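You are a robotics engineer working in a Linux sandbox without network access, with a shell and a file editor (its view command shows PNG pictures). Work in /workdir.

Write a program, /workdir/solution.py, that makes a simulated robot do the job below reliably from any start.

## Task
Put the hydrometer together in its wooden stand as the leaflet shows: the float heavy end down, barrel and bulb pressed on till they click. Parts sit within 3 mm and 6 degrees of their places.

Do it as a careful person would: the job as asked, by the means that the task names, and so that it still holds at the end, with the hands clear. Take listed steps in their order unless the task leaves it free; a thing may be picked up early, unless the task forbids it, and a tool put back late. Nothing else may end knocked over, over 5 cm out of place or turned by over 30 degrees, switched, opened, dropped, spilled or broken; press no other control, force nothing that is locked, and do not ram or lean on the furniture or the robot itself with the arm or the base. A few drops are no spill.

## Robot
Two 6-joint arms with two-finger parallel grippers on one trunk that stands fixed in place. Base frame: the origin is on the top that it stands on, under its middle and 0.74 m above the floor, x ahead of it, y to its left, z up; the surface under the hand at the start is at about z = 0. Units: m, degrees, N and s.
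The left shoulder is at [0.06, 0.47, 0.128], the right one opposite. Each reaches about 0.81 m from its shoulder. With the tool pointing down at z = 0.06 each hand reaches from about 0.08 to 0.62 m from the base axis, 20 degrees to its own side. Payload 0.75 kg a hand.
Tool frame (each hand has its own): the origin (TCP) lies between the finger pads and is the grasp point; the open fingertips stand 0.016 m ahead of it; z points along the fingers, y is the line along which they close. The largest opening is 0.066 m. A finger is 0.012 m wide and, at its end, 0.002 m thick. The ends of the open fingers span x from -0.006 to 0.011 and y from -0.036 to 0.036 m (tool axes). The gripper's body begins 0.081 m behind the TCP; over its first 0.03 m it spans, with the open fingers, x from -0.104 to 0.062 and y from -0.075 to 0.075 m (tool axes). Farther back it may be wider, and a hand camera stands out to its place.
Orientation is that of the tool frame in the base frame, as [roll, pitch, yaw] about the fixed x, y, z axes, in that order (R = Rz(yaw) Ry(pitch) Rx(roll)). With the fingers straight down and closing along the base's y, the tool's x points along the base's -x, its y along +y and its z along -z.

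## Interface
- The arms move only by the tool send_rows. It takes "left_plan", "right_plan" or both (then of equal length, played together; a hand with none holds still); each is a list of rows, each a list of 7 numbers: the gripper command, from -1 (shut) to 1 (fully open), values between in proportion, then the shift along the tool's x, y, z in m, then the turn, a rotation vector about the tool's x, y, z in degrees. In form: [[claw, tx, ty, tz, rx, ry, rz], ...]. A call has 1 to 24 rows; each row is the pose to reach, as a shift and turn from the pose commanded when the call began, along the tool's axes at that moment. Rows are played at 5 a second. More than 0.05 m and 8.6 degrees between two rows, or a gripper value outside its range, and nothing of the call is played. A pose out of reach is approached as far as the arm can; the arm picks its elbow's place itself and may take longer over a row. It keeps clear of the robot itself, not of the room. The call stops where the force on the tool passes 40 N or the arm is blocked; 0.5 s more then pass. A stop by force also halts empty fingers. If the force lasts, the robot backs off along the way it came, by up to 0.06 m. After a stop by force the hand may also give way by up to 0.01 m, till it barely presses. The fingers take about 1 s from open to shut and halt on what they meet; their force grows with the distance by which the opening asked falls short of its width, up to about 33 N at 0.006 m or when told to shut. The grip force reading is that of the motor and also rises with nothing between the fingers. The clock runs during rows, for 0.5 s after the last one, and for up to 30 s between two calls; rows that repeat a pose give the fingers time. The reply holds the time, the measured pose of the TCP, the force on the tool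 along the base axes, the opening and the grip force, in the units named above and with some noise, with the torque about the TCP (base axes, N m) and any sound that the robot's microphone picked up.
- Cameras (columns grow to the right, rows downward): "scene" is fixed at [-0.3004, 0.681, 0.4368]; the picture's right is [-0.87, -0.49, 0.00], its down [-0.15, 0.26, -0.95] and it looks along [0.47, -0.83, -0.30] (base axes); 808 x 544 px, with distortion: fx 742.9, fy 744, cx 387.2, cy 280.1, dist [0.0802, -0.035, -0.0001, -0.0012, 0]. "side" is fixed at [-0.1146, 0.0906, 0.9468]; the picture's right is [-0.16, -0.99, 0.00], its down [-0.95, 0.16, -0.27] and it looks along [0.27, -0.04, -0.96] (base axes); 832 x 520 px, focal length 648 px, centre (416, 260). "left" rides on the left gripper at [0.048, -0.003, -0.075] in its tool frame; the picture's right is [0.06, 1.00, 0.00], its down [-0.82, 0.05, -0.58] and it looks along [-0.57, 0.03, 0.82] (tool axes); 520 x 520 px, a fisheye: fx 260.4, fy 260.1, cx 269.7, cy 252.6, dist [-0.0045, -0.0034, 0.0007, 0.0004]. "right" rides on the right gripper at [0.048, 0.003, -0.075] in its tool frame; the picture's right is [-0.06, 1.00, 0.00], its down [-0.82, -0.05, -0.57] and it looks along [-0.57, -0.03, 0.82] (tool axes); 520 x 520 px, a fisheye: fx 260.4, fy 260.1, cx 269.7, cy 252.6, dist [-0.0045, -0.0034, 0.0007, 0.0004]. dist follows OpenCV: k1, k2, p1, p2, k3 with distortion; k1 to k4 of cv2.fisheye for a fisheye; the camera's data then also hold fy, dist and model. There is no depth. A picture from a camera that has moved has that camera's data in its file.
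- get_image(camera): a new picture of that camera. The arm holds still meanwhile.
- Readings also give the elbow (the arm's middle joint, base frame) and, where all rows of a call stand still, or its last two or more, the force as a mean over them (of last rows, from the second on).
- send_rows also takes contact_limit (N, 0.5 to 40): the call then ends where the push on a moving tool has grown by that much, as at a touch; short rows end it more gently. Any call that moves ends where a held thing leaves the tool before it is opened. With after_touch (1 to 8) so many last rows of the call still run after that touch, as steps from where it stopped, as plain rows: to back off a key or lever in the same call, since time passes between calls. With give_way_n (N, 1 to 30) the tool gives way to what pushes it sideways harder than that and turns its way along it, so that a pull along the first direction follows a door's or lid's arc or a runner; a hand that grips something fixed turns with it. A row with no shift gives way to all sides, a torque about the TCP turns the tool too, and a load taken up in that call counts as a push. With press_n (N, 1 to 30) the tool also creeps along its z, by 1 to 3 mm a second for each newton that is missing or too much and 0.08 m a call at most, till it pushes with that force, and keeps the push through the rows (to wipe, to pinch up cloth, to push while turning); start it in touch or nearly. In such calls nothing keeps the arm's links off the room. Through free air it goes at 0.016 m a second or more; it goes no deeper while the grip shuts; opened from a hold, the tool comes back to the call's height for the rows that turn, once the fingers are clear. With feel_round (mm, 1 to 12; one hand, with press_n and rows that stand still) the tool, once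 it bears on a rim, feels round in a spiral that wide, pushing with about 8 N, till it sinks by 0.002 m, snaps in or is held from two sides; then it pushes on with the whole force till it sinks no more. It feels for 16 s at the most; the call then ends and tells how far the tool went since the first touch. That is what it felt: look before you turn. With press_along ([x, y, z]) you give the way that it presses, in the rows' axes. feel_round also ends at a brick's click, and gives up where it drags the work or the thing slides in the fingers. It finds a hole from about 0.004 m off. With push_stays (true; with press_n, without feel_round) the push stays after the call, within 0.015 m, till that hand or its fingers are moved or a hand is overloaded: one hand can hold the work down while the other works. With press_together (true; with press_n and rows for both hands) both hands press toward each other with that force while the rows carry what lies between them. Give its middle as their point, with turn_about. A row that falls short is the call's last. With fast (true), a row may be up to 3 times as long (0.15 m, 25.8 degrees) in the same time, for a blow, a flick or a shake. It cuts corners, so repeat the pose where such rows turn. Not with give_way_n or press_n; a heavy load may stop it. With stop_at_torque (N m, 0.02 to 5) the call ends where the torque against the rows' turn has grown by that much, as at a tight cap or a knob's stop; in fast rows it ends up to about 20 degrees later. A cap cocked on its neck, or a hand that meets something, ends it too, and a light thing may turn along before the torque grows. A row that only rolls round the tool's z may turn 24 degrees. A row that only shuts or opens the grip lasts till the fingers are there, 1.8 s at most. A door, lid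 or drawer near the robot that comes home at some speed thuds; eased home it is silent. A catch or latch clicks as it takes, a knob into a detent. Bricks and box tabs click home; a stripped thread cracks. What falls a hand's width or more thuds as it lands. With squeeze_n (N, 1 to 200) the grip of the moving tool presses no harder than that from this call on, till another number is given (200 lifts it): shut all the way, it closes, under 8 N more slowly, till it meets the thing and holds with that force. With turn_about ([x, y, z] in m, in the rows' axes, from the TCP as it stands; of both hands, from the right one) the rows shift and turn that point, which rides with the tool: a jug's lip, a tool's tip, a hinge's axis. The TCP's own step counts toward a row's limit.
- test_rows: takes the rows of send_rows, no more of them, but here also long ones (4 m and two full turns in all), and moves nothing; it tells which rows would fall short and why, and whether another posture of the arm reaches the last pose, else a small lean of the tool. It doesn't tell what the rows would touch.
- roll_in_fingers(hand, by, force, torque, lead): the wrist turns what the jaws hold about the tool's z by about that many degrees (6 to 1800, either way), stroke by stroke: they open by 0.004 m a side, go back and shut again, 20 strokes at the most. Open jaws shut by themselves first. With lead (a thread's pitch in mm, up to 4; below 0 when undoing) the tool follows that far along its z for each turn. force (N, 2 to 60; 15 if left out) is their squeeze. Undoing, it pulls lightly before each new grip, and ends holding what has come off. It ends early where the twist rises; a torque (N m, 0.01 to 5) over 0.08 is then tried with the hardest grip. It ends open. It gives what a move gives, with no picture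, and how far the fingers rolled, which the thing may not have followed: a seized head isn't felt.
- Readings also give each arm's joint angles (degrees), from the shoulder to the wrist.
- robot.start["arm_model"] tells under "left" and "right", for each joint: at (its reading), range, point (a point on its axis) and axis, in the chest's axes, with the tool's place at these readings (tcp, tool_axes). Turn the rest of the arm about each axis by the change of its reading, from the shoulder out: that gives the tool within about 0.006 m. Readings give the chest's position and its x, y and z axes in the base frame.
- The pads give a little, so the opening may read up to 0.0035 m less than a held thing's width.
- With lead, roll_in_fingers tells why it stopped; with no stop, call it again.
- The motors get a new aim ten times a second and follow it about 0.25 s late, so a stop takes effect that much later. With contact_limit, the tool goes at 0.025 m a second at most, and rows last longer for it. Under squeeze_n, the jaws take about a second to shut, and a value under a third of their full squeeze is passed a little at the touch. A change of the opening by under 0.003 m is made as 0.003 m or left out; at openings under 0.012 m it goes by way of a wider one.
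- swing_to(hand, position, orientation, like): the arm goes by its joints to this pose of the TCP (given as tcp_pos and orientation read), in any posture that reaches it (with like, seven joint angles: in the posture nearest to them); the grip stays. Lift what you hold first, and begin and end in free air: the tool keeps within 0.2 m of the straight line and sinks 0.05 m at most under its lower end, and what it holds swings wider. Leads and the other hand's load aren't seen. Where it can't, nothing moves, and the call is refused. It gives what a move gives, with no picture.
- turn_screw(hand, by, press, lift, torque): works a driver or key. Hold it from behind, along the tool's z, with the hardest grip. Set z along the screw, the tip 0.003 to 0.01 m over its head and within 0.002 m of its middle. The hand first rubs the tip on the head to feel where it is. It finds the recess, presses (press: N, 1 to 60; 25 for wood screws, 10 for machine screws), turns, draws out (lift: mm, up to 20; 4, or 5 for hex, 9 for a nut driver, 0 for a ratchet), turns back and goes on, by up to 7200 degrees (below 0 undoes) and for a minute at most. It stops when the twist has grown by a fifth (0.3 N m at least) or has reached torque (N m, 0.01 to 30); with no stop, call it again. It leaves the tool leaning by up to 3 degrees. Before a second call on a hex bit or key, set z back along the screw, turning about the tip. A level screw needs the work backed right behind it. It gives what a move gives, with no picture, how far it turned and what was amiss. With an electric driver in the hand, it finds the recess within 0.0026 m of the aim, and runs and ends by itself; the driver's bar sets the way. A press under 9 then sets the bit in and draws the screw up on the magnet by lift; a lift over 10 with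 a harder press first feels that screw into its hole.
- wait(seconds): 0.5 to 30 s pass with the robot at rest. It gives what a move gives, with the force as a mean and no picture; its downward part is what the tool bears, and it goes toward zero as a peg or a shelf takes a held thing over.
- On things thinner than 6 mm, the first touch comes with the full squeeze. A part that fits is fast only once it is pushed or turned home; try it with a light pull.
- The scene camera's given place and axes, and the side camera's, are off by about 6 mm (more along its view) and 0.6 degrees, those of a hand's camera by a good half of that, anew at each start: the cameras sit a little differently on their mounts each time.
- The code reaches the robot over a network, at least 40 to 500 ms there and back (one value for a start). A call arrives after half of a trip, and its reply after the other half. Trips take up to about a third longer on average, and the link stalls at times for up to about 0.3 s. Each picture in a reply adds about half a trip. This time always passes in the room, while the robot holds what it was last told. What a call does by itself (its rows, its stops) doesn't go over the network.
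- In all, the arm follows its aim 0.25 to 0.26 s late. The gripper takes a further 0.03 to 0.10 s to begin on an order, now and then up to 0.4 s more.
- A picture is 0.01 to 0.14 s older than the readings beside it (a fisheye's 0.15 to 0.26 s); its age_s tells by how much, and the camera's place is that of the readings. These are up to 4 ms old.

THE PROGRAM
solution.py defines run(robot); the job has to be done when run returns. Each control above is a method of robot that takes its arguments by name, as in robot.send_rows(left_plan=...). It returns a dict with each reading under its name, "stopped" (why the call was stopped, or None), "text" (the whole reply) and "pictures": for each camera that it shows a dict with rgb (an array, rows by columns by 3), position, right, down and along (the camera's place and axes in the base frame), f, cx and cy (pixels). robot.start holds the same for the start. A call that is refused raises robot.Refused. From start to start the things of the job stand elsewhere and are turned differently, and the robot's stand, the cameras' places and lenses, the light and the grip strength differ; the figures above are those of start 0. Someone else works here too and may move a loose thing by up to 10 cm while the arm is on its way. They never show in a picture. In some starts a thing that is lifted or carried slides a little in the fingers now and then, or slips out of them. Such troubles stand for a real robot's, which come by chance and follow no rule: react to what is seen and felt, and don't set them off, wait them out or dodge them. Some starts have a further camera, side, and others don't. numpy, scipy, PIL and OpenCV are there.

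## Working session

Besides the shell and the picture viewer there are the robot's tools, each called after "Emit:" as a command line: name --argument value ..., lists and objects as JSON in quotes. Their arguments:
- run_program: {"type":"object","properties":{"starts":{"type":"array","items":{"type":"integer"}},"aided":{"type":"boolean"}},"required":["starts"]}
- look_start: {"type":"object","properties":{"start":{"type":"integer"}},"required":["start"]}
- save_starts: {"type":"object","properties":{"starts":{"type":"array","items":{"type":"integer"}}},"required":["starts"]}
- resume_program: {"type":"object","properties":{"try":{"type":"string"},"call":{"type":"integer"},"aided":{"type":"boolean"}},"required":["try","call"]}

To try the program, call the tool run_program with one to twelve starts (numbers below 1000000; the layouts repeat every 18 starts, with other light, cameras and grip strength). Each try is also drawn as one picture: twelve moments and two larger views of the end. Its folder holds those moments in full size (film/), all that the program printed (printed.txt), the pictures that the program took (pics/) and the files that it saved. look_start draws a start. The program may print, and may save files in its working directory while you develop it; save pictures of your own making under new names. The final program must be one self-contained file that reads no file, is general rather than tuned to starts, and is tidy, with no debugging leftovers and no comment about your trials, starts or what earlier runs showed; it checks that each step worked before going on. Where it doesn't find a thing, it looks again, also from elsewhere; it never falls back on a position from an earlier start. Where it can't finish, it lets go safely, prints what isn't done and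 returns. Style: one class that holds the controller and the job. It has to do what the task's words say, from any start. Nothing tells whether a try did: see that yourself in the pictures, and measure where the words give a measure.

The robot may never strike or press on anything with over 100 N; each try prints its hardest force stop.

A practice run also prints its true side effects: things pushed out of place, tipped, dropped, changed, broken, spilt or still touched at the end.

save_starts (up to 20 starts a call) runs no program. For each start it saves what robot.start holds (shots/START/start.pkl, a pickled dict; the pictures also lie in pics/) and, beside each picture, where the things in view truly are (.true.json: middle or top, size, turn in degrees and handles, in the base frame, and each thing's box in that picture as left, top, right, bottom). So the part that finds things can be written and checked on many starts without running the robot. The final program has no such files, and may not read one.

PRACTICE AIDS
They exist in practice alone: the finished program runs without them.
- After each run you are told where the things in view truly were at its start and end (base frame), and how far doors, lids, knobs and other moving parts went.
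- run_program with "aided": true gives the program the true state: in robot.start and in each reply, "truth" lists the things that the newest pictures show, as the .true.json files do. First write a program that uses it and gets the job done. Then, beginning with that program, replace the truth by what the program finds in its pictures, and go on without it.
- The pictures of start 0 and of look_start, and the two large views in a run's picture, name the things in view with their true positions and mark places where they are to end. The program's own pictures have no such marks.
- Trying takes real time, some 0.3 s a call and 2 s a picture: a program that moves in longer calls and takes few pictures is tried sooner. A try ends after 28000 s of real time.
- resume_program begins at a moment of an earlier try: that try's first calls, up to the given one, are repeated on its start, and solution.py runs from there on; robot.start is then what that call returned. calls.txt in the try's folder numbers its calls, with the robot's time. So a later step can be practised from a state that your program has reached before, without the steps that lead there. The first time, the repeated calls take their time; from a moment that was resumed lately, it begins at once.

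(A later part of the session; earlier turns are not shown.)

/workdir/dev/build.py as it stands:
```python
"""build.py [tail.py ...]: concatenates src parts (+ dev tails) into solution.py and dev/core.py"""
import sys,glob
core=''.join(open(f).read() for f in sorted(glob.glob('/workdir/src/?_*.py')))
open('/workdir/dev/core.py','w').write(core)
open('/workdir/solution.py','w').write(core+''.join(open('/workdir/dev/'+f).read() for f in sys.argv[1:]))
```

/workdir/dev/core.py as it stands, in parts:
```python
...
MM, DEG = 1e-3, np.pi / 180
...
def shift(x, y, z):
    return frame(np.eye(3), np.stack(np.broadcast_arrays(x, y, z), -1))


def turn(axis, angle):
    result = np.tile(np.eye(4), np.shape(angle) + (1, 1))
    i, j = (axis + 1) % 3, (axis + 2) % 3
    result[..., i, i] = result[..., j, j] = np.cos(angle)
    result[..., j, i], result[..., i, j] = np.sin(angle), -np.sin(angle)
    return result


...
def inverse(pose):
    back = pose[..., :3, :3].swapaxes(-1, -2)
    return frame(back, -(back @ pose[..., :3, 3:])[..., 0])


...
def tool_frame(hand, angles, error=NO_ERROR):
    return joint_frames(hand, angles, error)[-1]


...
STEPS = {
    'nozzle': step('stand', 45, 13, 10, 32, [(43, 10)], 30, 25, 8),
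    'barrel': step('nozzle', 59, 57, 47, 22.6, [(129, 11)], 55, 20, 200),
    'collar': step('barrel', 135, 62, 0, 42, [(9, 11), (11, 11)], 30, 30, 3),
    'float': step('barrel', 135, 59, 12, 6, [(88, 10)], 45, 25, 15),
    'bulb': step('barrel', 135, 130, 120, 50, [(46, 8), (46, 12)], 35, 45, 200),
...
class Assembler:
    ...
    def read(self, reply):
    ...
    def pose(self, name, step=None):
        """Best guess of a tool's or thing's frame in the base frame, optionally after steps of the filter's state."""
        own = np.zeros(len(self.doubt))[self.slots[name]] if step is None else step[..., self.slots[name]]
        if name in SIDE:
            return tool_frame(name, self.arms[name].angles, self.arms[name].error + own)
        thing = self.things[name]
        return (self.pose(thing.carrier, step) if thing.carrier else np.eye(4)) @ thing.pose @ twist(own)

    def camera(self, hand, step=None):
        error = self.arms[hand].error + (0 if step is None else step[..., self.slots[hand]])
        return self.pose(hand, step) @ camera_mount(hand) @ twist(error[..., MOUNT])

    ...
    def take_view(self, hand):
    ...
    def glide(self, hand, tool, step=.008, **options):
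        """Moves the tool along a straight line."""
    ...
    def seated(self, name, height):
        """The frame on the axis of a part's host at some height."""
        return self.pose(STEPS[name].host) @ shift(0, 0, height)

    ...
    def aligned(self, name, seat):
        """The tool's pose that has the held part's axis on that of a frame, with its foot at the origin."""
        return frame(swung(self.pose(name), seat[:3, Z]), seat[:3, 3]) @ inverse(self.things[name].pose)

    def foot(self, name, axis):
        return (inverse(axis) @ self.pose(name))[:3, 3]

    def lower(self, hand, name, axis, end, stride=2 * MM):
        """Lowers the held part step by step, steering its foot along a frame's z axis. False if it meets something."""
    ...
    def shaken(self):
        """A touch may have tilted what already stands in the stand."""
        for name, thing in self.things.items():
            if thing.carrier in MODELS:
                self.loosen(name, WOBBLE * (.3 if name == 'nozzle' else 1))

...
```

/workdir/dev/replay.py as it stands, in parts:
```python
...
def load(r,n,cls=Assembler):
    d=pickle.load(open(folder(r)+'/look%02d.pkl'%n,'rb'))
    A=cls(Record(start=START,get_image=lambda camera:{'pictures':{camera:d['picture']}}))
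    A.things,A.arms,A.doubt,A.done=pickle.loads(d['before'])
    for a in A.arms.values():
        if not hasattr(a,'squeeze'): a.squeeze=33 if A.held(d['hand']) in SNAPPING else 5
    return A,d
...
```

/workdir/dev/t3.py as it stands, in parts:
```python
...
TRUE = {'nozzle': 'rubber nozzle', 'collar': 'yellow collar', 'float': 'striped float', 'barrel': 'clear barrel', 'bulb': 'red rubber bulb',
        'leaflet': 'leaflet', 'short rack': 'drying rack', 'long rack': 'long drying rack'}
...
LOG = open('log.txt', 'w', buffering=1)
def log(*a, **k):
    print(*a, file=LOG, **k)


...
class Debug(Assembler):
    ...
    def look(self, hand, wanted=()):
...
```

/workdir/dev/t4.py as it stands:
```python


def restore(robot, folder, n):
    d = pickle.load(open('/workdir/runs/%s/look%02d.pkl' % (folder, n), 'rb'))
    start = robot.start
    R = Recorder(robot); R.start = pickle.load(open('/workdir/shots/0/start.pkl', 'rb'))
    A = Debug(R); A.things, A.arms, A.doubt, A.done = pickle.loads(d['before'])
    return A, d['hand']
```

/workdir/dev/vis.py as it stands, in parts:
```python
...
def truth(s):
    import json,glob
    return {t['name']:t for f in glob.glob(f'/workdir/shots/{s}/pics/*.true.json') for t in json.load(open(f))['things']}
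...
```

```bash
cd /workdir; cat runs/024_start139/log.txt
```

```text
L1 c1 r sr+ bar+0.82/0 flo+0.63/1 bul+0.73/0 err [0.6 0.6 1.5] tilt 0.5/1.0 htilt 0.3/0.0
TRIAL 12 -0.5 0
L2 c3 r sta+ sr+ bar+0.78/0 flo+0.65/0 bul+0.81/1 err [0.9 0.3 1.4] tilt 12.0/13.0 htilt 0.3/0.0
    down [-6.7  0.5 12.7] tilt [-11.6   0.1] F [2.4 6.7 2.6]
    ready [-4.5 -0.2  4.5] tilt [-12.    0.3] F [2.7 9.9 3.1]
L3 c7 r sta+ sr+ bar+0.76/0 col+0.87/0 flo+0.67/0 bul+0.83/0 err [0.3 0.6 0.3] tilt 11.8/13.0 htilt 0.2/0.0
    ready [-5.4  1.4  4.6] tilt [-12.    0.4] F [2.7 9.9 3.1]
    step [-1.5 -0.8  3. ] tilt [-12.1   0.3] F [2.6 9.1 2.2]
    step [-1.3 -0.7  2.3] tilt [-12.    0.3] F [2.1 9.  1.9]
    step [-0.4 -0.4  0.9] tilt [-11.9   0.3] F [2.2 9.3 1.7]
    step [ 0.4 -0.3  0.9] tilt [-11.8   0.4] F [2.9 9.1 3. ]
    step [ 1.7 -0.1 -2.5] tilt [-11.9   0.4] F [3.4 8.8 1.8]
    step [ 2.7 -0.  -2.8] tilt [-11.8   0.4] F [2.4 7.8 3.2]
    step [ 2.4  0.2 -3.1] tilt [-11.7   0.3] F [3.  9.1 3.1]
    step [ 2.6  0.3 -3.2] tilt [-11.5   0.3] F [3.  8.  3.8]
    step [ 2.7  0.8 -3.6] tilt [-11.4   0.3] F [3.2 8.4 4.4]
    step [ 2.1  0.6 -3.9] tilt [-11.2   0.2] F [3.  7.8 5. ]
    step [ 2.4  0.2 -4.3] tilt [-11.1   0.2] F [1.8 7.3 6. ]
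    up [ 0.2 -1.1 -5.6] tilt [-7.7 -0. ] F [3.3 7.5 3.7]
    up [ 0.7  0.2 -8.9] tilt [-4.   0.2] F [2.4 8.7 2.1]
    up [  0.3   0.1 -13.2] tilt [-0.3  0.2] F [3.  7.6 0.8]
    end [  0.3   0.1 -13.2] tilt [-0.3  0.2] F [3.  7.6 0.8]
RESULT 12 -0.5 0 IN
L4 c22 r sr+ bar+0.92/1 flo+0.74/0 bul+0.78/0 err [0.  0.4 0.7] tilt 0.3/1.0 htilt 0.9/1.0
L5 c24 r sr+ bar+0.85/0 flo+0.64/0 bul+0.77/0 err [ 1.  -0.3  0.6] tilt 1.0/1.0 htilt 0.7/0.0
   truth [0.18, 0.02, 0.125] [0.181, 0.02, 0.117]
TRIAL 12 -0.5 0
L6 c26 r sta+ sr+ bar+0.81/0 flo+0.59/0 bul+0.82/0 err [ 0.6 -0.4  1.2] tilt 11.3/13.0 htilt 0.6/0.0
    down [-8.  -1.6 14.8] tilt [-11.3   0.1] F [2.2 6.3 1.9]
    ready [-3.9  0.1  2.8] tilt [-11.7   0.2] F [2.5 8.6 2.1]
L7 c32 r sta+ sr+ bar+0.81/0 col+0.85/0 flo+0.74/0 bul+0.82/0 err [ 0.3 -0.1  0.7] tilt 11.1/13.0 htilt 0.6/0.0
    ready [-4.6  1.4  2.8] tilt [-11.6   0.3] F [2.5 8.6 2.1]
    step [-1.3 -1.   1.1] tilt [-11.7   0.3] F [2.7 8.2 2.1]
    step [ 0.2 -1.8 -0.3] tilt [-11.8   0.3] F [2.4 9.4 2.7]
    step [ 2.2  0.3 -1.6] tilt [-11.7   0.3] F [2.3 9.4 2.6]
    step [ 2.5  0.5 -2.5] tilt [-11.6   0.3] F [2.7 8.4 2.1]
    step [ 2.4  0.8 -2.9] tilt [-11.4   0.2] F [2.3 8.5 1.9]
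    step [ 3.   0.7 -3.2] tilt [-11.2   0.3] F [2.1 7.2 3.3]
    step [ 3.   0.8 -3.4] tilt [-11.1   0.2] F [2.4 8.1 3.4]
    step [ 2.7 -0.1 -3.6] tilt [-11.    0.2] F [1.9 6.5 3.9]
    step [ 1.9  0.1 -3.5] tilt [-10.8   0.1] F [2.2 8.2 4.4]
    step [ 1.8  0.  -3.8] tilt [-10.5   0.1] F [2.7 7.9 6. ]
    step [ 1.9  0.1 -4.4] tilt [-10.3   0. ] F [1.8 7.9 6.9]
    up [ 0.3 -1.1 -5.7] tilt [-7.5  0.2] F [2.1 8.4 4. ]
    up [ 0.5 -1.  -9.5] tilt [-4.1  0. ] F [3.5 7.6 2.9]
    up [  0.7   0.3 -13. ] tilt [-0.1  0. ] F [2.2 7.5 1.6]
    end [  0.7   0.3 -13. ] tilt [-0.1  0. ] F [2.2 7.5 1.6]
RESULT 12 -0.5 0 IN
L8 c47 r sr+ bar+0.91/0 flo+0.73/0 bul+0.77/0 err [1.  0.4 0.5] tilt 0.6/1.0 htilt 1.3/1.0
L9 c49 r sr+ bar+0.90/0 flo+0.61/0 bul+0.77/0 err [-0.1 -0.8  0.6] tilt 0.8/1.0 htilt 0.9/0.0
   truth [0.18, 0.02, 0.125] [0.181, 0.02, 0.117]
TRIAL 12 -0.5 0
L10 c51 r sta+ sr+ bar+0.83/0 flo+0.63/0 bul+0.81/0 err [0.4 0.1 1.1] tilt 10.8/12.0 htilt 0.9/0.0
    down [-6.9 -1.4 11.2] tilt [-11.8   0.3] F [0.1 0.8 2.1]
    ready [-4.1  0.4  2.2] tilt [-12.2   0.3] F [2.3 4.4 2.7]
L11 c55 r sta+ sr+ bar+0.79/0 col+0.87/0 flo+0.70/0 bul+0.83/0 err [-0.2  0.2  1.3] tilt 11.3/13.0 htilt 0.8/0.0
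    ready [-5.1  1.7  2.5] tilt [-12.1   0.5] F [2.3 4.4 2.7]
    step [-2.5  0.1 -1.5] tilt [-12.3   0.6] F [2.4 7.4 3.7]
    step [-0.6 -0.6 -1.5] tilt [-12.    0.5] F [2.2 8.1 5.3]
    step [ 2.  -1.  -1.5] tilt [-11.9   0.6] F [2.4 6.9 5.5]
    step [ 2.1  0.4 -1.7] tilt [-11.6   0.6] F [3.1 6.5 7. ]
    up [ 0.5 -0.1 -1.2] tilt [-7.4 -0.1] F [2.4 8.3 3.3]
    up [-0.8 -0.1 -1.1] tilt [-3.8 -0.2] F [2.6 8.1 4. ]
    up [-0.1  0.3 -0.5] tilt [0.3 0.1] F [2.1 6.4 4.7]
    end [-0.5  0.4 -0.3] tilt [ 1.7 -0.3] F [ 1.8  4.9 10.2]
RESULT 12 -0.5 0 miss
L12 c68 r sr+ bar+0.92/1 flo+0.63/0 bul+0.77/0 err [ 0.5 -0.3  0.5] tilt 0.8/2.0 htilt 2.5/2.0
L13 c70 r sr+ bar+0.89/1 flo+0.70/0 bul+0.77/0 err [-0.1  0.2  0.1] tilt 1.7/1.0 htilt 1.3/0.0
   truth [0.18, 0.02, 0.125] [0.181, 0.02, 0.117]
TRIAL 15 -0.5 0
L14 c72 r sta+ sr+ bar+0.77/0 flo+0.69/0 bul+0.80/0 err [-1.   0.2  1. ] tilt 13.7/15.0 htilt 1.3/0.0
    down [-6.8 -0.7 12.1] tilt [-14.7  -0. ] F [-0.2 -0.2  2.7]
    ready [-5.3 -1.7  4.3] tilt [-15.    0.1] F [0.6 4.2 1.5]
L15 c76 r sta+ sr+ bar+0.84/0 flo+0.77/0 bul+0.81/0 err [ 0.3 -0.2  0.7] tilt 13.9/15.0 htilt 1.3/0.0
    ready [-5.8  0.   4.1] tilt [-15.   -0.1] F [0.6 4.2 1.5]
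    step [-2.8 -0.6 -1.2] tilt [-15.5   0.1] F [2.  6.3 3. ]
    step [-1.4  0.  -1.7] tilt [-15.2   0. ] F [2.4 8.5 4.8]
    step [ 1.  -0.1 -1.4] tilt [-15.  -0.] F [2.3 7.9 6.4]
    step [ 2.4 -0.1 -1.6] tilt [-14.9  -0.1] F [2.2 7.1 5.9]
    step [ 3.   0.5 -1.4] tilt [-14.7  -0.2] F [2.6 7.4 6.6]
    up [-0.2 -1.1 -1.3] tilt [-9.5 -0.1] F [1.9 7.4 3.3]
    up [-0.4 -0.7 -0.9] tilt [-5.   0.2] F [2.7 7.  4.2]
    up [-0.4 -0.2 -0. ] tilt [ 0.6 -0.2] F [2.8 5.2 4.8]
    end [-0.1  0.4  0. ] tilt [ 1.9 -0.3] F [ 0.8  4.8 10.3]
RESULT 15 -0.5 0 miss
L16 c90 r sr+ bar+0.93/0 flo+0.73/0 bul+0.79/0 err [-0.1 -0.5  0.7] tilt 3.2/2.0 htilt 2.2/1.0
L17 c92 r sr+ bar+0.91/1 flo+0.73/0 bul+0.79/0 err [ 0.1 -0.5  0.3] tilt 1.3/0.0 htilt 1.3/0.0
   truth [0.18, 0.019, 0.125] [0.182, 0.02, 0.117]
TRIAL 15 -0.5 0
L18 c94 r sr+ bar+0.84/0 flo+0.66/0 bul+0.78/0 err [-0.8 -1.2  0.6] tilt 13.8/15.0 htilt 1.4/0.0
    down [-7.7 -0.2 12.6] tilt [-14.6   0.5] F [1.8 7.6 2.4]
    ready [-4.   0.5  4.7] tilt [-14.6   0.4] F [2.  8.3 2.6]
L19 c100 r sta+ sr+ bar+0.82/0 flo+0.74/0 bul+0.77/0 err [-0.7 -0.7  0.5] tilt 13.3/15.0 htilt 1.4/0.0
    ready [-4.8  1.8  4.8] tilt [-14.5   0.2] F [2.  8.3 2.6]
    step [-1.8  0.4  2.2] tilt [-14.7   0.3] F [2.5 9.4 1.1]
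    step [-0.6 -0.3  1.6] tilt [-14.6   0.3] F [2.3 9.3 2.9]
    step [ 0.3 -0.6 -1. ] tilt [-14.8   0.3] F [3.2 9.8 1.4]
    step [ 2.4 -1.1 -2.8] tilt [-14.8   0.3] F [3.2 8.6 1.2]
    step [ 2.1 -0.3 -3.2] tilt [-14.6   0.2] F [2.8 8.  2.2]
    step [ 2.4  0.1 -3.2] tilt [-14.6   0.2] F [1.  8.2 1.3]
    step [ 1.7  0.3 -3.6] tilt [-14.3   0.2] F [3.1 8.  3.1]
    step [ 2.1  0.4 -3.6] tilt [-14.1   0.2] F [1.8 8.2 5.4]
    step [ 3.1  0.3 -3.7] tilt [-14.    0.1] F [2.5 7.5 4.6]
    step [ 2.7  0.7 -3.9] tilt [-13.8   0. ] F [2.1 5.7 3.5]
    step [ 1.9  0.7 -4.1] tilt [-13.6   0. ] F [2.6 7.1 6.2]
    up [ 1.6 -0.4 -5.1] tilt [-9.5 -0.1] F [2.1 7.8 2.1]
    up [ 1.1  0.6 -8.6] tilt [-5.2  0.1] F [3.2 8.3 1.1]
    up [ -0.2  -0.8 -10.9] tilt [0.1 0.2] F [3.2 7.  0.1]
    end [ -0.2  -0.8 -10.9] tilt [0.1 0.2] F [3.2 7.  0.1]
RESULT 15 -0.5 0 IN
L20 c115 r sr+ bar+0.92/0 flo+0.69/0 bul+0.78/0 err [ 0.8 -0.8 -0.4] tilt 1.5/0.0 htilt 1.8/0.0
L21 c117 r sr+ bar+0.90/0 flo+0.63/0 bul+0.77/0 err [-0.7 -0.4  0.2] tilt 1.6/0.0 htilt 1.6/0.0
   truth [0.18, 0.019, 0.125] [0.182, 0.02, 0.117]
TRIAL 8 -0.5 0
L22 c119 r sr+ bar+0.81/0 flo+0.74/0 bul+0.80/0 err [-0.4 -1.   0.6] tilt 6.3/7.0 htilt 1.6/0.0
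    down [-7.  0. 12.] tilt [-7.9  0.2] F [-0.6  1.3  3.8]
    ready [-5.1 -0.2  5.5] tilt [-8.2  0.3] F [1.  3.4 2.1]
L23 c123 r sr+ bar+0.86/0 flo+0.62/0 bul+0.80/0 err [-0.1 -0.8 -0.2] tilt 6.7/8.0 htilt 1.6/0.0
    ready [-6.1  1.4  5.4] tilt [-8.2  0.5] F [1.  3.4 2.1]
    step [-2.8 -0.  -0.2] tilt [-8.7  0.6] F [1.8 4.6 2.1]
    step [-1.5 -1.1 -1.2] tilt [-8.6  0.9] F [1.9 6.9 3.3]
    step [ 2.1 -0.1 -5.7] tilt [-8.9  0.8] F [2.8 7.9 2.4]
    up [ 1.1 -1.1 -8.5] tilt [-5.6  0.2] F [2.8 8.3 1.3]
    up [  0.3  -0.4 -11.8] tilt [-2.6  0. ] F [2.3 8.1 0.3]
    up [ -0.   -0.4 -14. ] tilt [-0.  -0.1] F [2.3 6.  0.9]
    end [ -0.   -0.4 -14. ] tilt [-0.  -0.1] F [2.3 6.  0.9]
RESULT 8 -0.5 0 IN
L24 c130 r sr+ bar+0.92/0 flo+0.59/0 bul+0.79/0 err [0.7 0.2 0.5] tilt 1.6/0.0 htilt 1.9/0.0
L25 c132 r sr+ bar+0.93/0 flo+0.66/0 bul+0.77/0 err [-0.8 -0.7  0.3] tilt 1.6/1.0 htilt 1.6/0.0
   truth [0.18, 0.019, 0.125] [0.182, 0.02, 0.117]
TRIAL 8 -0.5 0
L26 c134 r sr+ bar+0.84/1 flo+0.74/0 bul+0.80/0 err [-0.3 -0.8 -0.2] tilt 6.0/7.0 htilt 1.6/0.0
    down [-6.   0.4 11.5] tilt [-7.8 -0.3] F [1.1 0.9 3.5]
    ready [-4.1  0.6  4.9] tilt [-8.1 -0.4] F [1.3 2.7 2.8]
L27 c138 r sr+ bar+0.86/1 flo+0.61/0 bul+0.80/0 err [-0.2 -0.7  0.1] tilt 6.5/8.0 htilt 1.6/0.0
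    ready [-5.3  1.8  4.7] tilt [-8.1 -0.5] F [1.3 2.7 2.8]
    step [-2.7 -0.4  0.4] tilt [-8.5 -0.4] F [1.7 3.7 2.1]
    step [-0.1 -1.7 -2.1] tilt [-8.5 -0.2] F [2.3 6.1 2. ]
    step [ 1.5 -1.4 -5.8] tilt [-8.7 -0.3] F [2.1 7.3 1.9]
    up [-0.8 -0.9 -9.6] tilt [-5.3 -0. ] F [3.4 7.8 1. ]
    up [ -0.4  -0.3 -11.8] tilt [-2.6  0.3] F [2.5 7.1 0.8]
    up [ -0.4  -0.8 -13.3] tilt [ 0.1 -0.1] F [2.3 7.3 1.7]
    end [ -0.4  -0.8 -13.3] tilt [ 0.1 -0.1] F [2.3 7.3 1.7]
RESULT 8 -0.5 0 IN
L28 c145 r sr+ bar+0.91/0 flo+0.58/0 bul+0.77/0 err [-0.7  0.1 -0.7] tilt 1.7/1.0 htilt 1.8/0.0
L29 c147 r sr+ bar+0.91/0 flo+0.67/0 bul+0.77/0 err [-0.2 -0.2 -0. ] tilt 1.7/1.0 htilt 1.6/0.0
   truth [0.18, 0.019, 0.125] [0.182, 0.02, 0.117]
```

```bash
cd /workdir
cat > dev/t5.py <<'EOF'


def run(robot):
    import json; cfg = json.load(open('/workdir/dev/cfg.json'))
    A, hand = restore(robot, *cfg['from']); R = A.robot; name = 'bulb'; arm = A.arms[hand]; task = STEPS[name]

    def show(tag, axis):
        P = inverse(axis) @ A.pose(name)
        log('   ', tag, P[:3, 3] / MM, 'tilt', np.degrees(P[:2, Z]), 'F', arm.force)
    try:
        A.look(hand)
        for th, zh, e in cfg['trials']:
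            log('TRIAL', th, zh, e)
            def frame_now():
                seat = A.seated(name, task.entry); out = (inverse(seat) @ A.camera(hand))[:2, 3]
                return seat @ turn(Z, np.arctan2(out[1], out[0])) @ shift(0, e * MM, 0)
            axis = frame_now(); tip = turn(Y, -th * DEG)
            A.glide(hand, A.aligned(name, axis @ shift(-5 * MM, 0, 18 * MM) @ tip)); A.look(hand); axis = frame_now()
            A.glide(hand, A.aligned(name, axis @ shift(-5 * MM, 0, 8 * MM) @ tip)); show('down', axis)
            A.look(hand); axis = frame_now(); show('ready', axis)
            A.glide(hand, A.aligned(name, axis @ shift(-3.5 * MM, 0, (zh + 1) * MM) @ tip)); show('low', axis)
            A.glide(hand, A.aligned(name, axis @ shift(2.5 * MM, 0, (zh - .5) * MM) @ tip)); show('hook', axis)
            for share, x, z in ((.8, 2.5, -2.5), (.5, 2, -4), (.25, 1, -6), (0, 0, -8)):
                A.glide(hand, A.aligned(name, axis @ shift(x * MM, 0, z * MM) @ turn(Y, -th * DEG * share))); show('up', axis)
            A.lower(hand, name, axis, -6 * MM); show('end', axis)
            log('RESULT', th, zh, e, 'IN' if A.foot(name, axis)[Z] < -4.5 * MM else 'miss')
            if 'snap' in A.heard: break
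            A.shaken()
            A.glide(hand, A.aligned(name, A.seated(name, task.entry + 16 * MM)), .003); A.shaken(); A.look(hand)
            log('   truth', R.truth[TRUE['barrel']]['centre'], R.truth[TRUE['float']]['centre'])
    except Exception:
        traceback.print_exc(file=LOG)
EOF
echo '{"from": ["023_start139", 48], "trials": [[15,1.5,0],[15,1.5,0],[15,1.5,1],[15,1.5,-1],[20,2,0],[20,2,0],[20,2,1],[20,2,-1],[20,2,2],[20,2,-2],[15,1.5,0],[15,1.5,0]]}' > dev/cfg.json; python dev/build.py t3.py t4.py t5.py
```

```text
(no output)
```

Emit:
resume_program --try "023_start139" --call 245 --aided true

```text
start 139: the program ran to its end; ended at 542 s after 150 calls; force stops 0; side effects: hy bulb is still touched; picture: runs/025_start139/film.png
truly, at the start (base frame, m): rubber nozzle middle [0.205, 0.164, 0.03], turned -171.0 degrees; yellow collar middle [0.264, -0.206, 0.013], turned -37.0 degrees; striped float middle [0.218, -0.151, 0.056], turned -90.0 degrees; clear barrel middle [0.062, 0.277, 0.076], turned -58.0 degrees; red rubber bulb middle [0.115, -0.174, 0.023], turned -126.0 degrees; leaflet middle [0.444, 0.143, 0.133], turned -107.0 degrees; long drying rack middle [0.218, -0.236, 0.02], turned -90.0 degrees; drying rack middle [0.086, 0.239, 0.025], turned -58.0 degrees
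truly, at the end (base frame, m): rubber nozzle middle [0.18, 0.019, 0.04], turned -151.0 degrees; yellow collar middle [0.179, 0.019, 0.064], turned -79.0 degrees; striped float middle [0.181, 0.02, 0.117], turned -120.0 degrees; clear barrel middle [0.18, 0.019, 0.125], turned 42.0 degrees; red rubber bulb middle [0.182, 0.016, 0.243], turned -97.0 degrees; leaflet middle [0.444, 0.143, 0.133], turned -107.0 degrees; drying rack middle [0.086, 0.24, 0.025], turned -58.0 degrees; long drying rack middle [0.218, -0.235, 0.02], turned -90.0 degrees
```

```bash
cd /workdir; grep -v "^L\|truth" runs/025_start139/log.txt
```

```text
TRIAL 15 1.5 0
    down [-5.7  0.3 12.8] tilt [-14.6  -0.4] F [1.7 4.7 2.8]
    ready [-6.3  1.9 12.6] tilt [-14.6  -0.1] F [1.7 4.7 2.8]
    low [-5.5 -0.5 -0.1] tilt [-14.8   0.1] F [4.2 8.3 4.4]
    hook [ 1.5 -1.3  0.7] tilt [-14.8   0.2] F [3.6 9.3 4.1]
    up [ 3.1 -0.2 -3.2] tilt [-12.    0.3] F [2.7 8.8 3.4]
    up [ 2.4  1.6 -5. ] tilt [-7.3 -0.4] F [2.  7.2 1.6]
    up [ 1.5  1.  -7.7] tilt [-3.9  0. ] F [3.  8.3 1. ]
    up [-0.2  0.3 -8.8] tilt [-0.1 -0.1] F [3.2 7.6 0.8]
    end [-0.2  0.3 -8.8] tilt [-0.1 -0.1] F [3.2 7.6 0.8]
RESULT 15 1.5 0 IN
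TRIAL 15 1.5 0
    down [-6.3  0.7  7.5] tilt [-14.7  -0.6] F [0.7 0.5 3.2]
    ready [-7.   2.4  7.6] tilt [-14.6  -0.3] F [0.7 0.5 3.2]
    low [-3.3 -1.5  1. ] tilt [-15.1   0.4] F [3.4 9.5 2. ]
    hook [ 0.7 -0.9  1.2] tilt [-14.7   0.2] F [2.  9.6 2.2]
    up [ 2.8 -0.2 -2.2] tilt [-12.  -0.] F [3.  8.8 1.8]
    up [ 3.1  1.2 -2.9] tilt [-7.5 -0.1] F [4.1 7.7 1.6]
    up [ 1.4  0.7 -5.9] tilt [-3.6 -0.1] F [2.3 7.8 1.5]
    up [ 0.2  1.  -7.5] tilt [ 0.3 -0.3] F [3.  7.9 1.3]
    end [ 0.2  1.  -7.5] tilt [ 0.3 -0.3] F [3.  7.9 1.3]
RESULT 15 1.5 0 IN
TRIAL 15 1.5 1
    down [-6.7 -0.1  6.1] tilt [-14.7   0.1] F [ 3.5 10.1  2.1]
    ready [-7.5  1.2  6. ] tilt [-14.6  -0.2] F [ 3.5 10.1  2.1]
    low [-4.  -0.8  2.9] tilt [-14.7   0. ] F [3.5 9.3 2.8]
    hook [ 2.2 -0.4  1.6] tilt [-14.7   0.1] F [3.3 9.2 2.5]
    up [ 2.2  0.3 -2.3] tilt [-11.9   0.1] F [2.8 9.4 2.1]
    up [ 3.1 -0.1 -3.9] tilt [-7.6 -0.2] F [2.7 8.  1.1]
    up [ 1.8 -0.3 -5.6] tilt [-3.6  0. ] F [2.8 6.8 1.4]
    up [-0.   0.8 -7.5] tilt [-0. -0.] F [3.2 7.1 1.4]
    end [-0.   0.8 -7.5] tilt [-0. -0.] F [3.2 7.1 1.4]
RESULT 15 1.5 1 IN
TRIAL 15 1.5 -1
    down [-5.1  1.  10.6] tilt [-14.7  -0.2] F [0.7 1.  2.6]
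    ready [-6.   2.2 10.4] tilt [-14.7  -0.3] F [0.7 1.  2.6]
    low [-4.3 -1.1  0.1] tilt [-15.    0.4] F [3.6 9.1 1.5]
    hook [ 1.6 -1.4  0.4] tilt [-14.7   0.2] F [ 2.7 10.3  2.2]
    up [ 2.8 -0.1  0.2] tilt [-11.6  -0.3] F [3.1 7.8 3.9]
    up [1.7 0.4 0. ] tilt [-7.2 -0.4] F [1.9 7.3 4.5]
    up [-0.3  0.5 -0.1] tilt [-2.7 -0.2] F [2.2 6.4 7.3]
    up [-1.1 -0.5  0. ] tilt [1.  0.1] F [1.3 4.6 9.2]
    end [-0.1 -0.1  0. ] tilt [2.3 0.1] F [ 0.3  3.6 14. ]
RESULT 15 1.5 -1 miss
TRIAL 20 2 0
    down [-5.5  0.6  5.9] tilt [-20.1   0.1] F [3.  9.7 2.9]
    ready [-6.6  2.   6. ] tilt [-20.    0.1] F [3.  9.7 2.9]
    low [-4.6 -1.7  1.8] tilt [-19.5   0.2] F [2.8 9.2 2.9]
    hook [ 2.5 -1.3  1.5] tilt [-19.4   0.1] F [3.  9.9 2. ]
    up [ 3.2 -0.7 -2.5] tilt [-15.5  -0. ] F [2.8 9.2 2.3]
    up [ 1.8 -0.3 -3.2] tilt [-10.1  -0.2] F [2.8 8.2 1.5]
    up [ 1.4  0.9 -5.5] tilt [-4.7  0.2] F [3.  7.7 0.3]
    up [ 1.5  0.  -7.7] tilt [-0.  0.] F [3.4 8.1 0.7]
    end [ 1.5  0.  -7.7] tilt [-0.  0.] F [3.4 8.1 0.7]
RESULT 20 2 0 IN
TRIAL 20 2 0
    down [-7.4  0.9  8.7] tilt [-19.7   0.1] F [0.8 0.7 2.2]
    ready [-8.   2.3  8.7] tilt [-19.6  -0.5] F [0.8 0.7 2.2]
    low [-4.8 -1.3 -1.8] tilt [-20.    0.1] F [ 2.9 10.4  3. ]
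    hook [ 3.  -0.7  0.5] tilt [-19.7  -0.1] F [ 2.  10.2  2.5]
    up [ 3.1  0.2 -2.5] tilt [-15.8  -0.1] F [2.4 8.8 3. ]
    up [ 2.6  0.5 -3. ] tilt [-9.8  0.3] F [3.8 8.  1.5]
    up [ 0.6 -0.  -5.2] tilt [-4.8  0. ] F [3.  8.1 1.3]
    up [ 1.3  0.7 -7.5] tilt [ 0.  -0.1] F [2.5 7.2 0.8]
    end [ 1.3  0.7 -7.5] tilt [ 0.  -0.1] F [2.5 7.2 0.8]
RESULT 20 2 0 IN
TRIAL 20 2 1
    down [-6.1 -0.1  7.8] tilt [-19.7  -0. ] F [2.8 8.5 3. ]
    ready [-7.   1.1  8. ] tilt [-19.5  -0.6] F [2.8 8.5 3. ]
    low [-4.5 -0.4  1.1] tilt [-19.6   0.4] F [ 2.4 10.5  3.1]
    hook [2.5 0.8 2. ] tilt [-19.6   0.1] F [2.3 9.5 1.9]
    up [ 3.1 -0.9 -1.8] tilt [-16.    0.1] F [2.3 8.6 1.5]
    up [ 1.7 -0.3 -2.8] tilt [-9.9  0.1] F [2.2 8.5 1.8]
    up [ 2.1  0.  -5.7] tilt [-4.9 -0.3] F [3.  8.2 1.7]
    up [ 0.5  0.9 -7.1] tilt [ 0.3 -0.1] F [3.  6.8 0.9]
    end [ 0.5  0.9 -7.1] tilt [ 0.3 -0.1] F [3.  6.8 0.9]
RESULT 20 2 1 IN
TRIAL 20 2 -1
    down [-6.3 -1.5  8.8] tilt [-19.4  -0.1] F [0.2 0.9 3.1]
    ready [-7.2 -0.1  9. ] tilt [-19.3   0.1] F [0.2 0.9 3.1]
    low [-4.2  0.2  0.3] tilt [-19.5   0.4] F [2.8 9.9 2.6]
    hook [1.2 2.  2.7] tilt [-19.6  -0.3] F [3.3 8.4 1.3]
    up [ 3.9 -0.6 -2.6] tilt [-16.1   0.2] F [2.6 9.3 2.7]
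    up [ 2.2  0.2 -3.4] tilt [-9.5 -0.1] F [3.2 8.7 1.6]
    up [ 1.8 -1.2 -6. ] tilt [-5.   0.2] F [3.3 8.4 1.5]
    up [-0.2  0.3 -7.7] tilt [ 0.  -0.1] F [2.7 7.5 0.8]
    end [-0.2  0.3 -7.7] tilt [ 0.  -0.1] F [2.7 7.5 0.8]
RESULT 20 2 -1 IN
TRIAL 20 2 2
    down [-6.9 -1.3 12.2] tilt [-19.1   0.1] F [2.5 6.6 3. ]
    ready [-7.5 -0.3 12.1] tilt [-19.   -1.2] F [2.5 6.6 3. ]
    low [-3.9 -0.9  1.6] tilt [-19.4   0. ] F [2.2 8.9 2.6]
    hook [ 1.1 -1.4  0.8] tilt [-19.4   0.2] F [2.9 9.2 4.6]
    up [ 2.7  1.  -2.5] tilt [-16.   -0.1] F [2.7 8.1 2.4]
    up [ 1.6  0.2 -3.8] tilt [-10.   0.] F [2.1 8.7 2.6]
    up [ 1.4  1.3 -6.8] tilt [-4.9 -0.1] F [2.4 6.7 1.6]
    up [ 0.6 -0.6 -8.4] tilt [-0.3  0.1] F [2.6 8.7 0.7]
    end [ 0.6 -0.6 -8.4] tilt [-0.3  0.1] F [2.6 8.7 0.7]
RESULT 20 2 2 IN
TRIAL 20 2 -2
    down [-6.2 -1.3  7.6] tilt [-19.5   0.3] F [0.  2.1 2.7]
    ready [-6.8 -0.2  7.7] tilt [-19.5   0.1] F [0.  2.1 2.7]
    low [-3.7  0.   0.4] tilt [-19.9   0.2] F [2.8 9.5 1.6]
    hook [2.2 0.1 2.2] tilt [-19.6   0.1] F [ 4.1 10.   2.8]
    up [ 2.7  0.6 -2.6] tilt [-15.6   0. ] F [2.7 8.8 3.1]
    up [ 2.1 -0.5 -3. ] tilt [-9.6  0.2] F [2.5 9.1 2.7]
    up [ 1.9  0.  -5.2] tilt [-4.9 -0.1] F [2.1 8.3 0.6]
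    up [-0.   0.3 -7. ] tilt [ 0.  -0.3] F [3.2 8.8 0.9]
    end [-0.   0.3 -7. ] tilt [ 0.  -0.3] F [3.2 8.8 0.9]
RESULT 20 2 -2 IN
TRIAL 15 1.5 0
    down [-5.4  0.9 10.3] tilt [-14.5   0. ] F [0.3 0.9 2.3]
    ready [-6.6  2.2 10.3] tilt [-14.4   0. ] F [0.3 0.9 2.3]
    low [-3.8  0.2  2.2] tilt [-15.1  -0.3] F [2.9 8.3 2.6]
    hook [ 1.5 -1.2 -0.1] tilt [-14.7   0.3] F [2.5 9.  2.7]
    up [ 2.5 -0.4 -2.8] tilt [-11.9   0.2] F [2.2 8.3 2.5]
    up [ 1.6 -0.5 -3.6] tilt [-7.5 -0.2] F [2.1 8.1 2.8]
    up [ 1.6  0.9 -5.6] tilt [-3.5 -0.1] F [3.  8.  1.7]
    up [-0.1  0.6 -7.9] tilt [0. 0.] F [2.7 7.5 1. ]
    end [-0.1  0.6 -7.9] tilt [0. 0.] F [2.7 7.5 1. ]
RESULT 15 1.5 0 IN
TRIAL 15 1.5 0
    down [-5.2  0.6  7.1] tilt [-14.8  -0.1] F [3.2 8.9 1.9]
    ready [-6.2  1.4  7.1] tilt [-14.7  -0.4] F [3.2 8.9 1.9]
    low [-4.4 -1.   1.7] tilt [-14.6   0.1] F [ 1.6  6.  -0.4]
    hook [ 1.8 -0.2  1.1] tilt [-14.8   0.3] F [2.6 9.9 1.3]
    up [ 3.2  0.6 -2.3] tilt [-12.   0.] F [3.7 9.  2.3]
    up [ 2.8  1.1 -3. ] tilt [-7.5 -0.2] F [2.5 8.3 2.1]
    up [ 0.8  0.5 -5.3] tilt [-3.6 -0.1] F [3.  8.1 1.2]
    up [-0.4 -0.8 -7.7] tilt [0.2 0.1] F [2.4 7.4 0.8]
    end [-0.4 -0.8 -7.7] tilt [0.2 0.1] F [2.4 7.4 0.8]
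RESULT 15 1.5 0 IN
```

```bash
cd /workdir; cat > dev/t6.py <<'EOF'


def run(robot):
    import json; cfg = json.load(open('/workdir/dev/cfg.json'))
    A, hand = restore(robot, *cfg['from']); R = A.robot; name = 'bulb'; arm = A.arms[hand]; task = STEPS[name]
    np.set_printoptions(precision=2)
    def show(tag):
        log('   ', tag, tool_frame(hand, arm.angles)[:3, 3] / MM, arm.angles / DEG, A.pose(name)[:3, 3] / MM, R.time)
    try:
        for k in range(4):
            A.glide(hand, shift(0, 0, .01 * (-1) ** k) @ A.pose(hand)); show('glide')
            if k > 1: A.read(R.wait(seconds=.5)); show('wait')
            v = A.take_view(hand); show('view')
            A.read(R.wait(seconds=.5)); show('wait')
            A.look(hand); show('look')
            A.read(R.wait(seconds=2)); show('wait')
        log({k: x for k, x in v.picture.items() if k != 'rgb'})
    except Exception:
        traceback.print_exc(file=LOG)
EOF
python dev/build.py t3.py t4.py t6.py
```

```text
(no output)
```

Emit:
resume_program --try "023_start139" --call 245 --aided true

```text
start 139: the program ran to its end; ended at 380 s after 22 calls; force stops 0; side effects: hy bulb is still touched; picture: runs/026_start139/film.png
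truly, at the start (base frame, m): rubber nozzle middle [0.205, 0.164, 0.03], turned -171.0 degrees; yellow collar middle [0.264, -0.206, 0.013], turned -37.0 degrees; striped float middle [0.218, -0.151, 0.056], turned -90.0 degrees; clear barrel middle [0.062, 0.277, 0.076], turned -58.0 degrees; red rubber bulb middle [0.115, -0.174, 0.023], turned -126.0 degrees; leaflet middle [0.444, 0.143, 0.133], turned -107.0 degrees; long drying rack middle [0.218, -0.236, 0.02], turned -90.0 degrees; drying rack middle [0.086, 0.239, 0.025], turned -58.0 degrees
truly, at the end (base frame, m): rubber nozzle middle [0.18, 0.02, 0.04], turned -151.0 degrees; yellow collar middle [0.179, 0.02, 0.064], turned -79.0 degrees; striped float middle [0.181, 0.02, 0.117], turned -121.0 degrees; clear barrel middle [0.18, 0.02, 0.125], turned 42.0 degrees; red rubber bulb middle [0.186, 0.02, 0.252], turned -93.0 degrees; leaflet middle [0.444, 0.143, 0.133], turned -107.0 degrees; drying rack middle [0.086, 0.24, 0.025], turned -58.0 degrees; long drying rack middle [0.218, -0.235, 0.02], turned -90.0 degrees
```

```bash
cd /workdir; cat runs/026_start139/log.txt
```

```text
    glide [187.78   9.97 266.  ] [ 67.58   1.29  92.63  26.35  47.06 -39.59] [178.55  13.57 225.16] 355.6
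    view [188.79  10.72 266.  ] [ 67.5    1.46  92.45  26.41  47.03 -39.63] [179.59  14.33 225.16] 355.6
    wait [187.82   9.65 266.6 ] [ 67.58   1.21  92.62  26.27  47.1  -39.5 ] [178.59  13.25 225.77] 357.1
L1 c4 r sr+ bar+0.80/0 flo+0.74/1 bul+0.77/1 err [0.61 0.65 0.21] tilt 0.4/1.0 htilt 0.3/0.0
    look [189.05  10.87 266.57] [ 67.49   1.46  92.37  26.34  47.02 -39.55] [179.89  14.79 225.8 ] 357.1
    wait [187.81   9.94 267.83] [ 67.59   1.17  92.52  26.3   47.06 -39.52] [178.63  13.94 227.09] 360.3
    glide [187.58  10.68 259.32] [ 67.58   1.46  93.8   27.17  45.77 -40.88] [178.85  14.7  218.47] 361.5
    view [188.48  11.55 259.19] [ 67.51   1.64  93.62  27.24  45.73 -40.89] [179.77  15.58 218.34] 361.5
    wait [187.62  10.68 258.86] [ 67.58   1.47  93.86  27.18  45.71 -40.85] [178.88  14.68 217.99] 362.9
L2 c9 r sr+ bar+0.76/0 flo+0.69/0 bul+0.78/0 err [0.52 0.34 0.48] tilt 0.8/1.0 htilt 0.3/0.0
    look [188.48  11.54 258.72] [ 67.52   1.66  93.67  27.24  45.69 -40.88] [179.86  15.7  218.07] 362.9
    wait [187.39  10.59 257.91] [ 67.6    1.5   93.98  27.23  45.67 -40.9 ] [178.72  14.7  217.23] 366.1
    glide [188.82   9.92 265.31] [ 67.62   1.35  92.6   25.83  46.98 -39.08] [179.73  13.76 224.64] 367.3
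    wait [188.71  10.05 265.69] [ 67.64   1.34  92.56  25.8   46.97 -39.09] [179.67  13.92 225.04] 368.6
    view [189.83  10.98 265.69] [ 67.55   1.53  92.36  25.86  46.92 -39.12] [180.83  14.87 225.03] 368.6
    wait [188.53  10.19 266.13] [ 67.66   1.32  92.52  25.82  46.96 -39.08] [179.48  14.11 225.48] 369.9
L3 c15 r sr+ bar+0.77/0 flo+0.73/0 bul+0.77/0 err [ 0.42 -0.29  1.06] tilt 0.7/1.0 htilt 0.4/0.0
    look [189.82  11.01 266.28] [ 67.56   1.5   92.32  25.86  46.92 -39.13] [180.82  14.98 225.65] 369.9
    wait [188.77  10.18 267.6 ] [ 67.64   1.25  92.4   25.8   47.   -39.09] [179.77  14.23 227.  ] 373.1
    glide [188.81  11.21 259.62] [ 67.68   1.42  93.84  26.63  45.28 -40.16] [180.29  15.44 218.92] 374.4
    wait [188.67  11.18 259.31] [ 67.68   1.43  93.88  26.68  45.28 -40.19] [180.12  15.4  218.61] 375.5
    view [189.57  12.03 259.25] [ 67.61   1.62  93.69  26.72  45.24 -40.21] [181.06  16.26 218.55] 375.5
    wait [188.4  11.  259. ] [ 67.7    1.42  93.92  26.64  45.31 -40.17] [179.83  15.17 218.28] 376.8
L4 c21 r sr+ bar+0.82/0 flo+0.67/0 bul+0.76/0 err [ 0.61 -0.2   0.79] tilt 1.0/1.0 htilt 0.4/0.0
    look [189.55  12.   258.81] [ 67.62   1.64  93.72  26.7   45.24 -40.2 ] [181.06  16.32 218.38] 376.8
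    wait [188.13  11.03 258.04] [ 67.73   1.46  94.02  26.68  45.25 -40.16] [179.54  15.29 217.58] 380.0
{'position': array([ 0.19, -0.07,  0.28]), 'right': array([-1.  , -0.05,  0.02]), 'down': array([0.01, 0.16, 0.99]), 'along': array([-0.05,  0.99, -0.16]), 'f': 260.4, 'cx': 269.7, 'cy': 252.6, 'fy': 260.1, 'dist': array([-0., -0.,  0.,  0.]), 'model': 'fisheye', 'age_s': 0.246}
```

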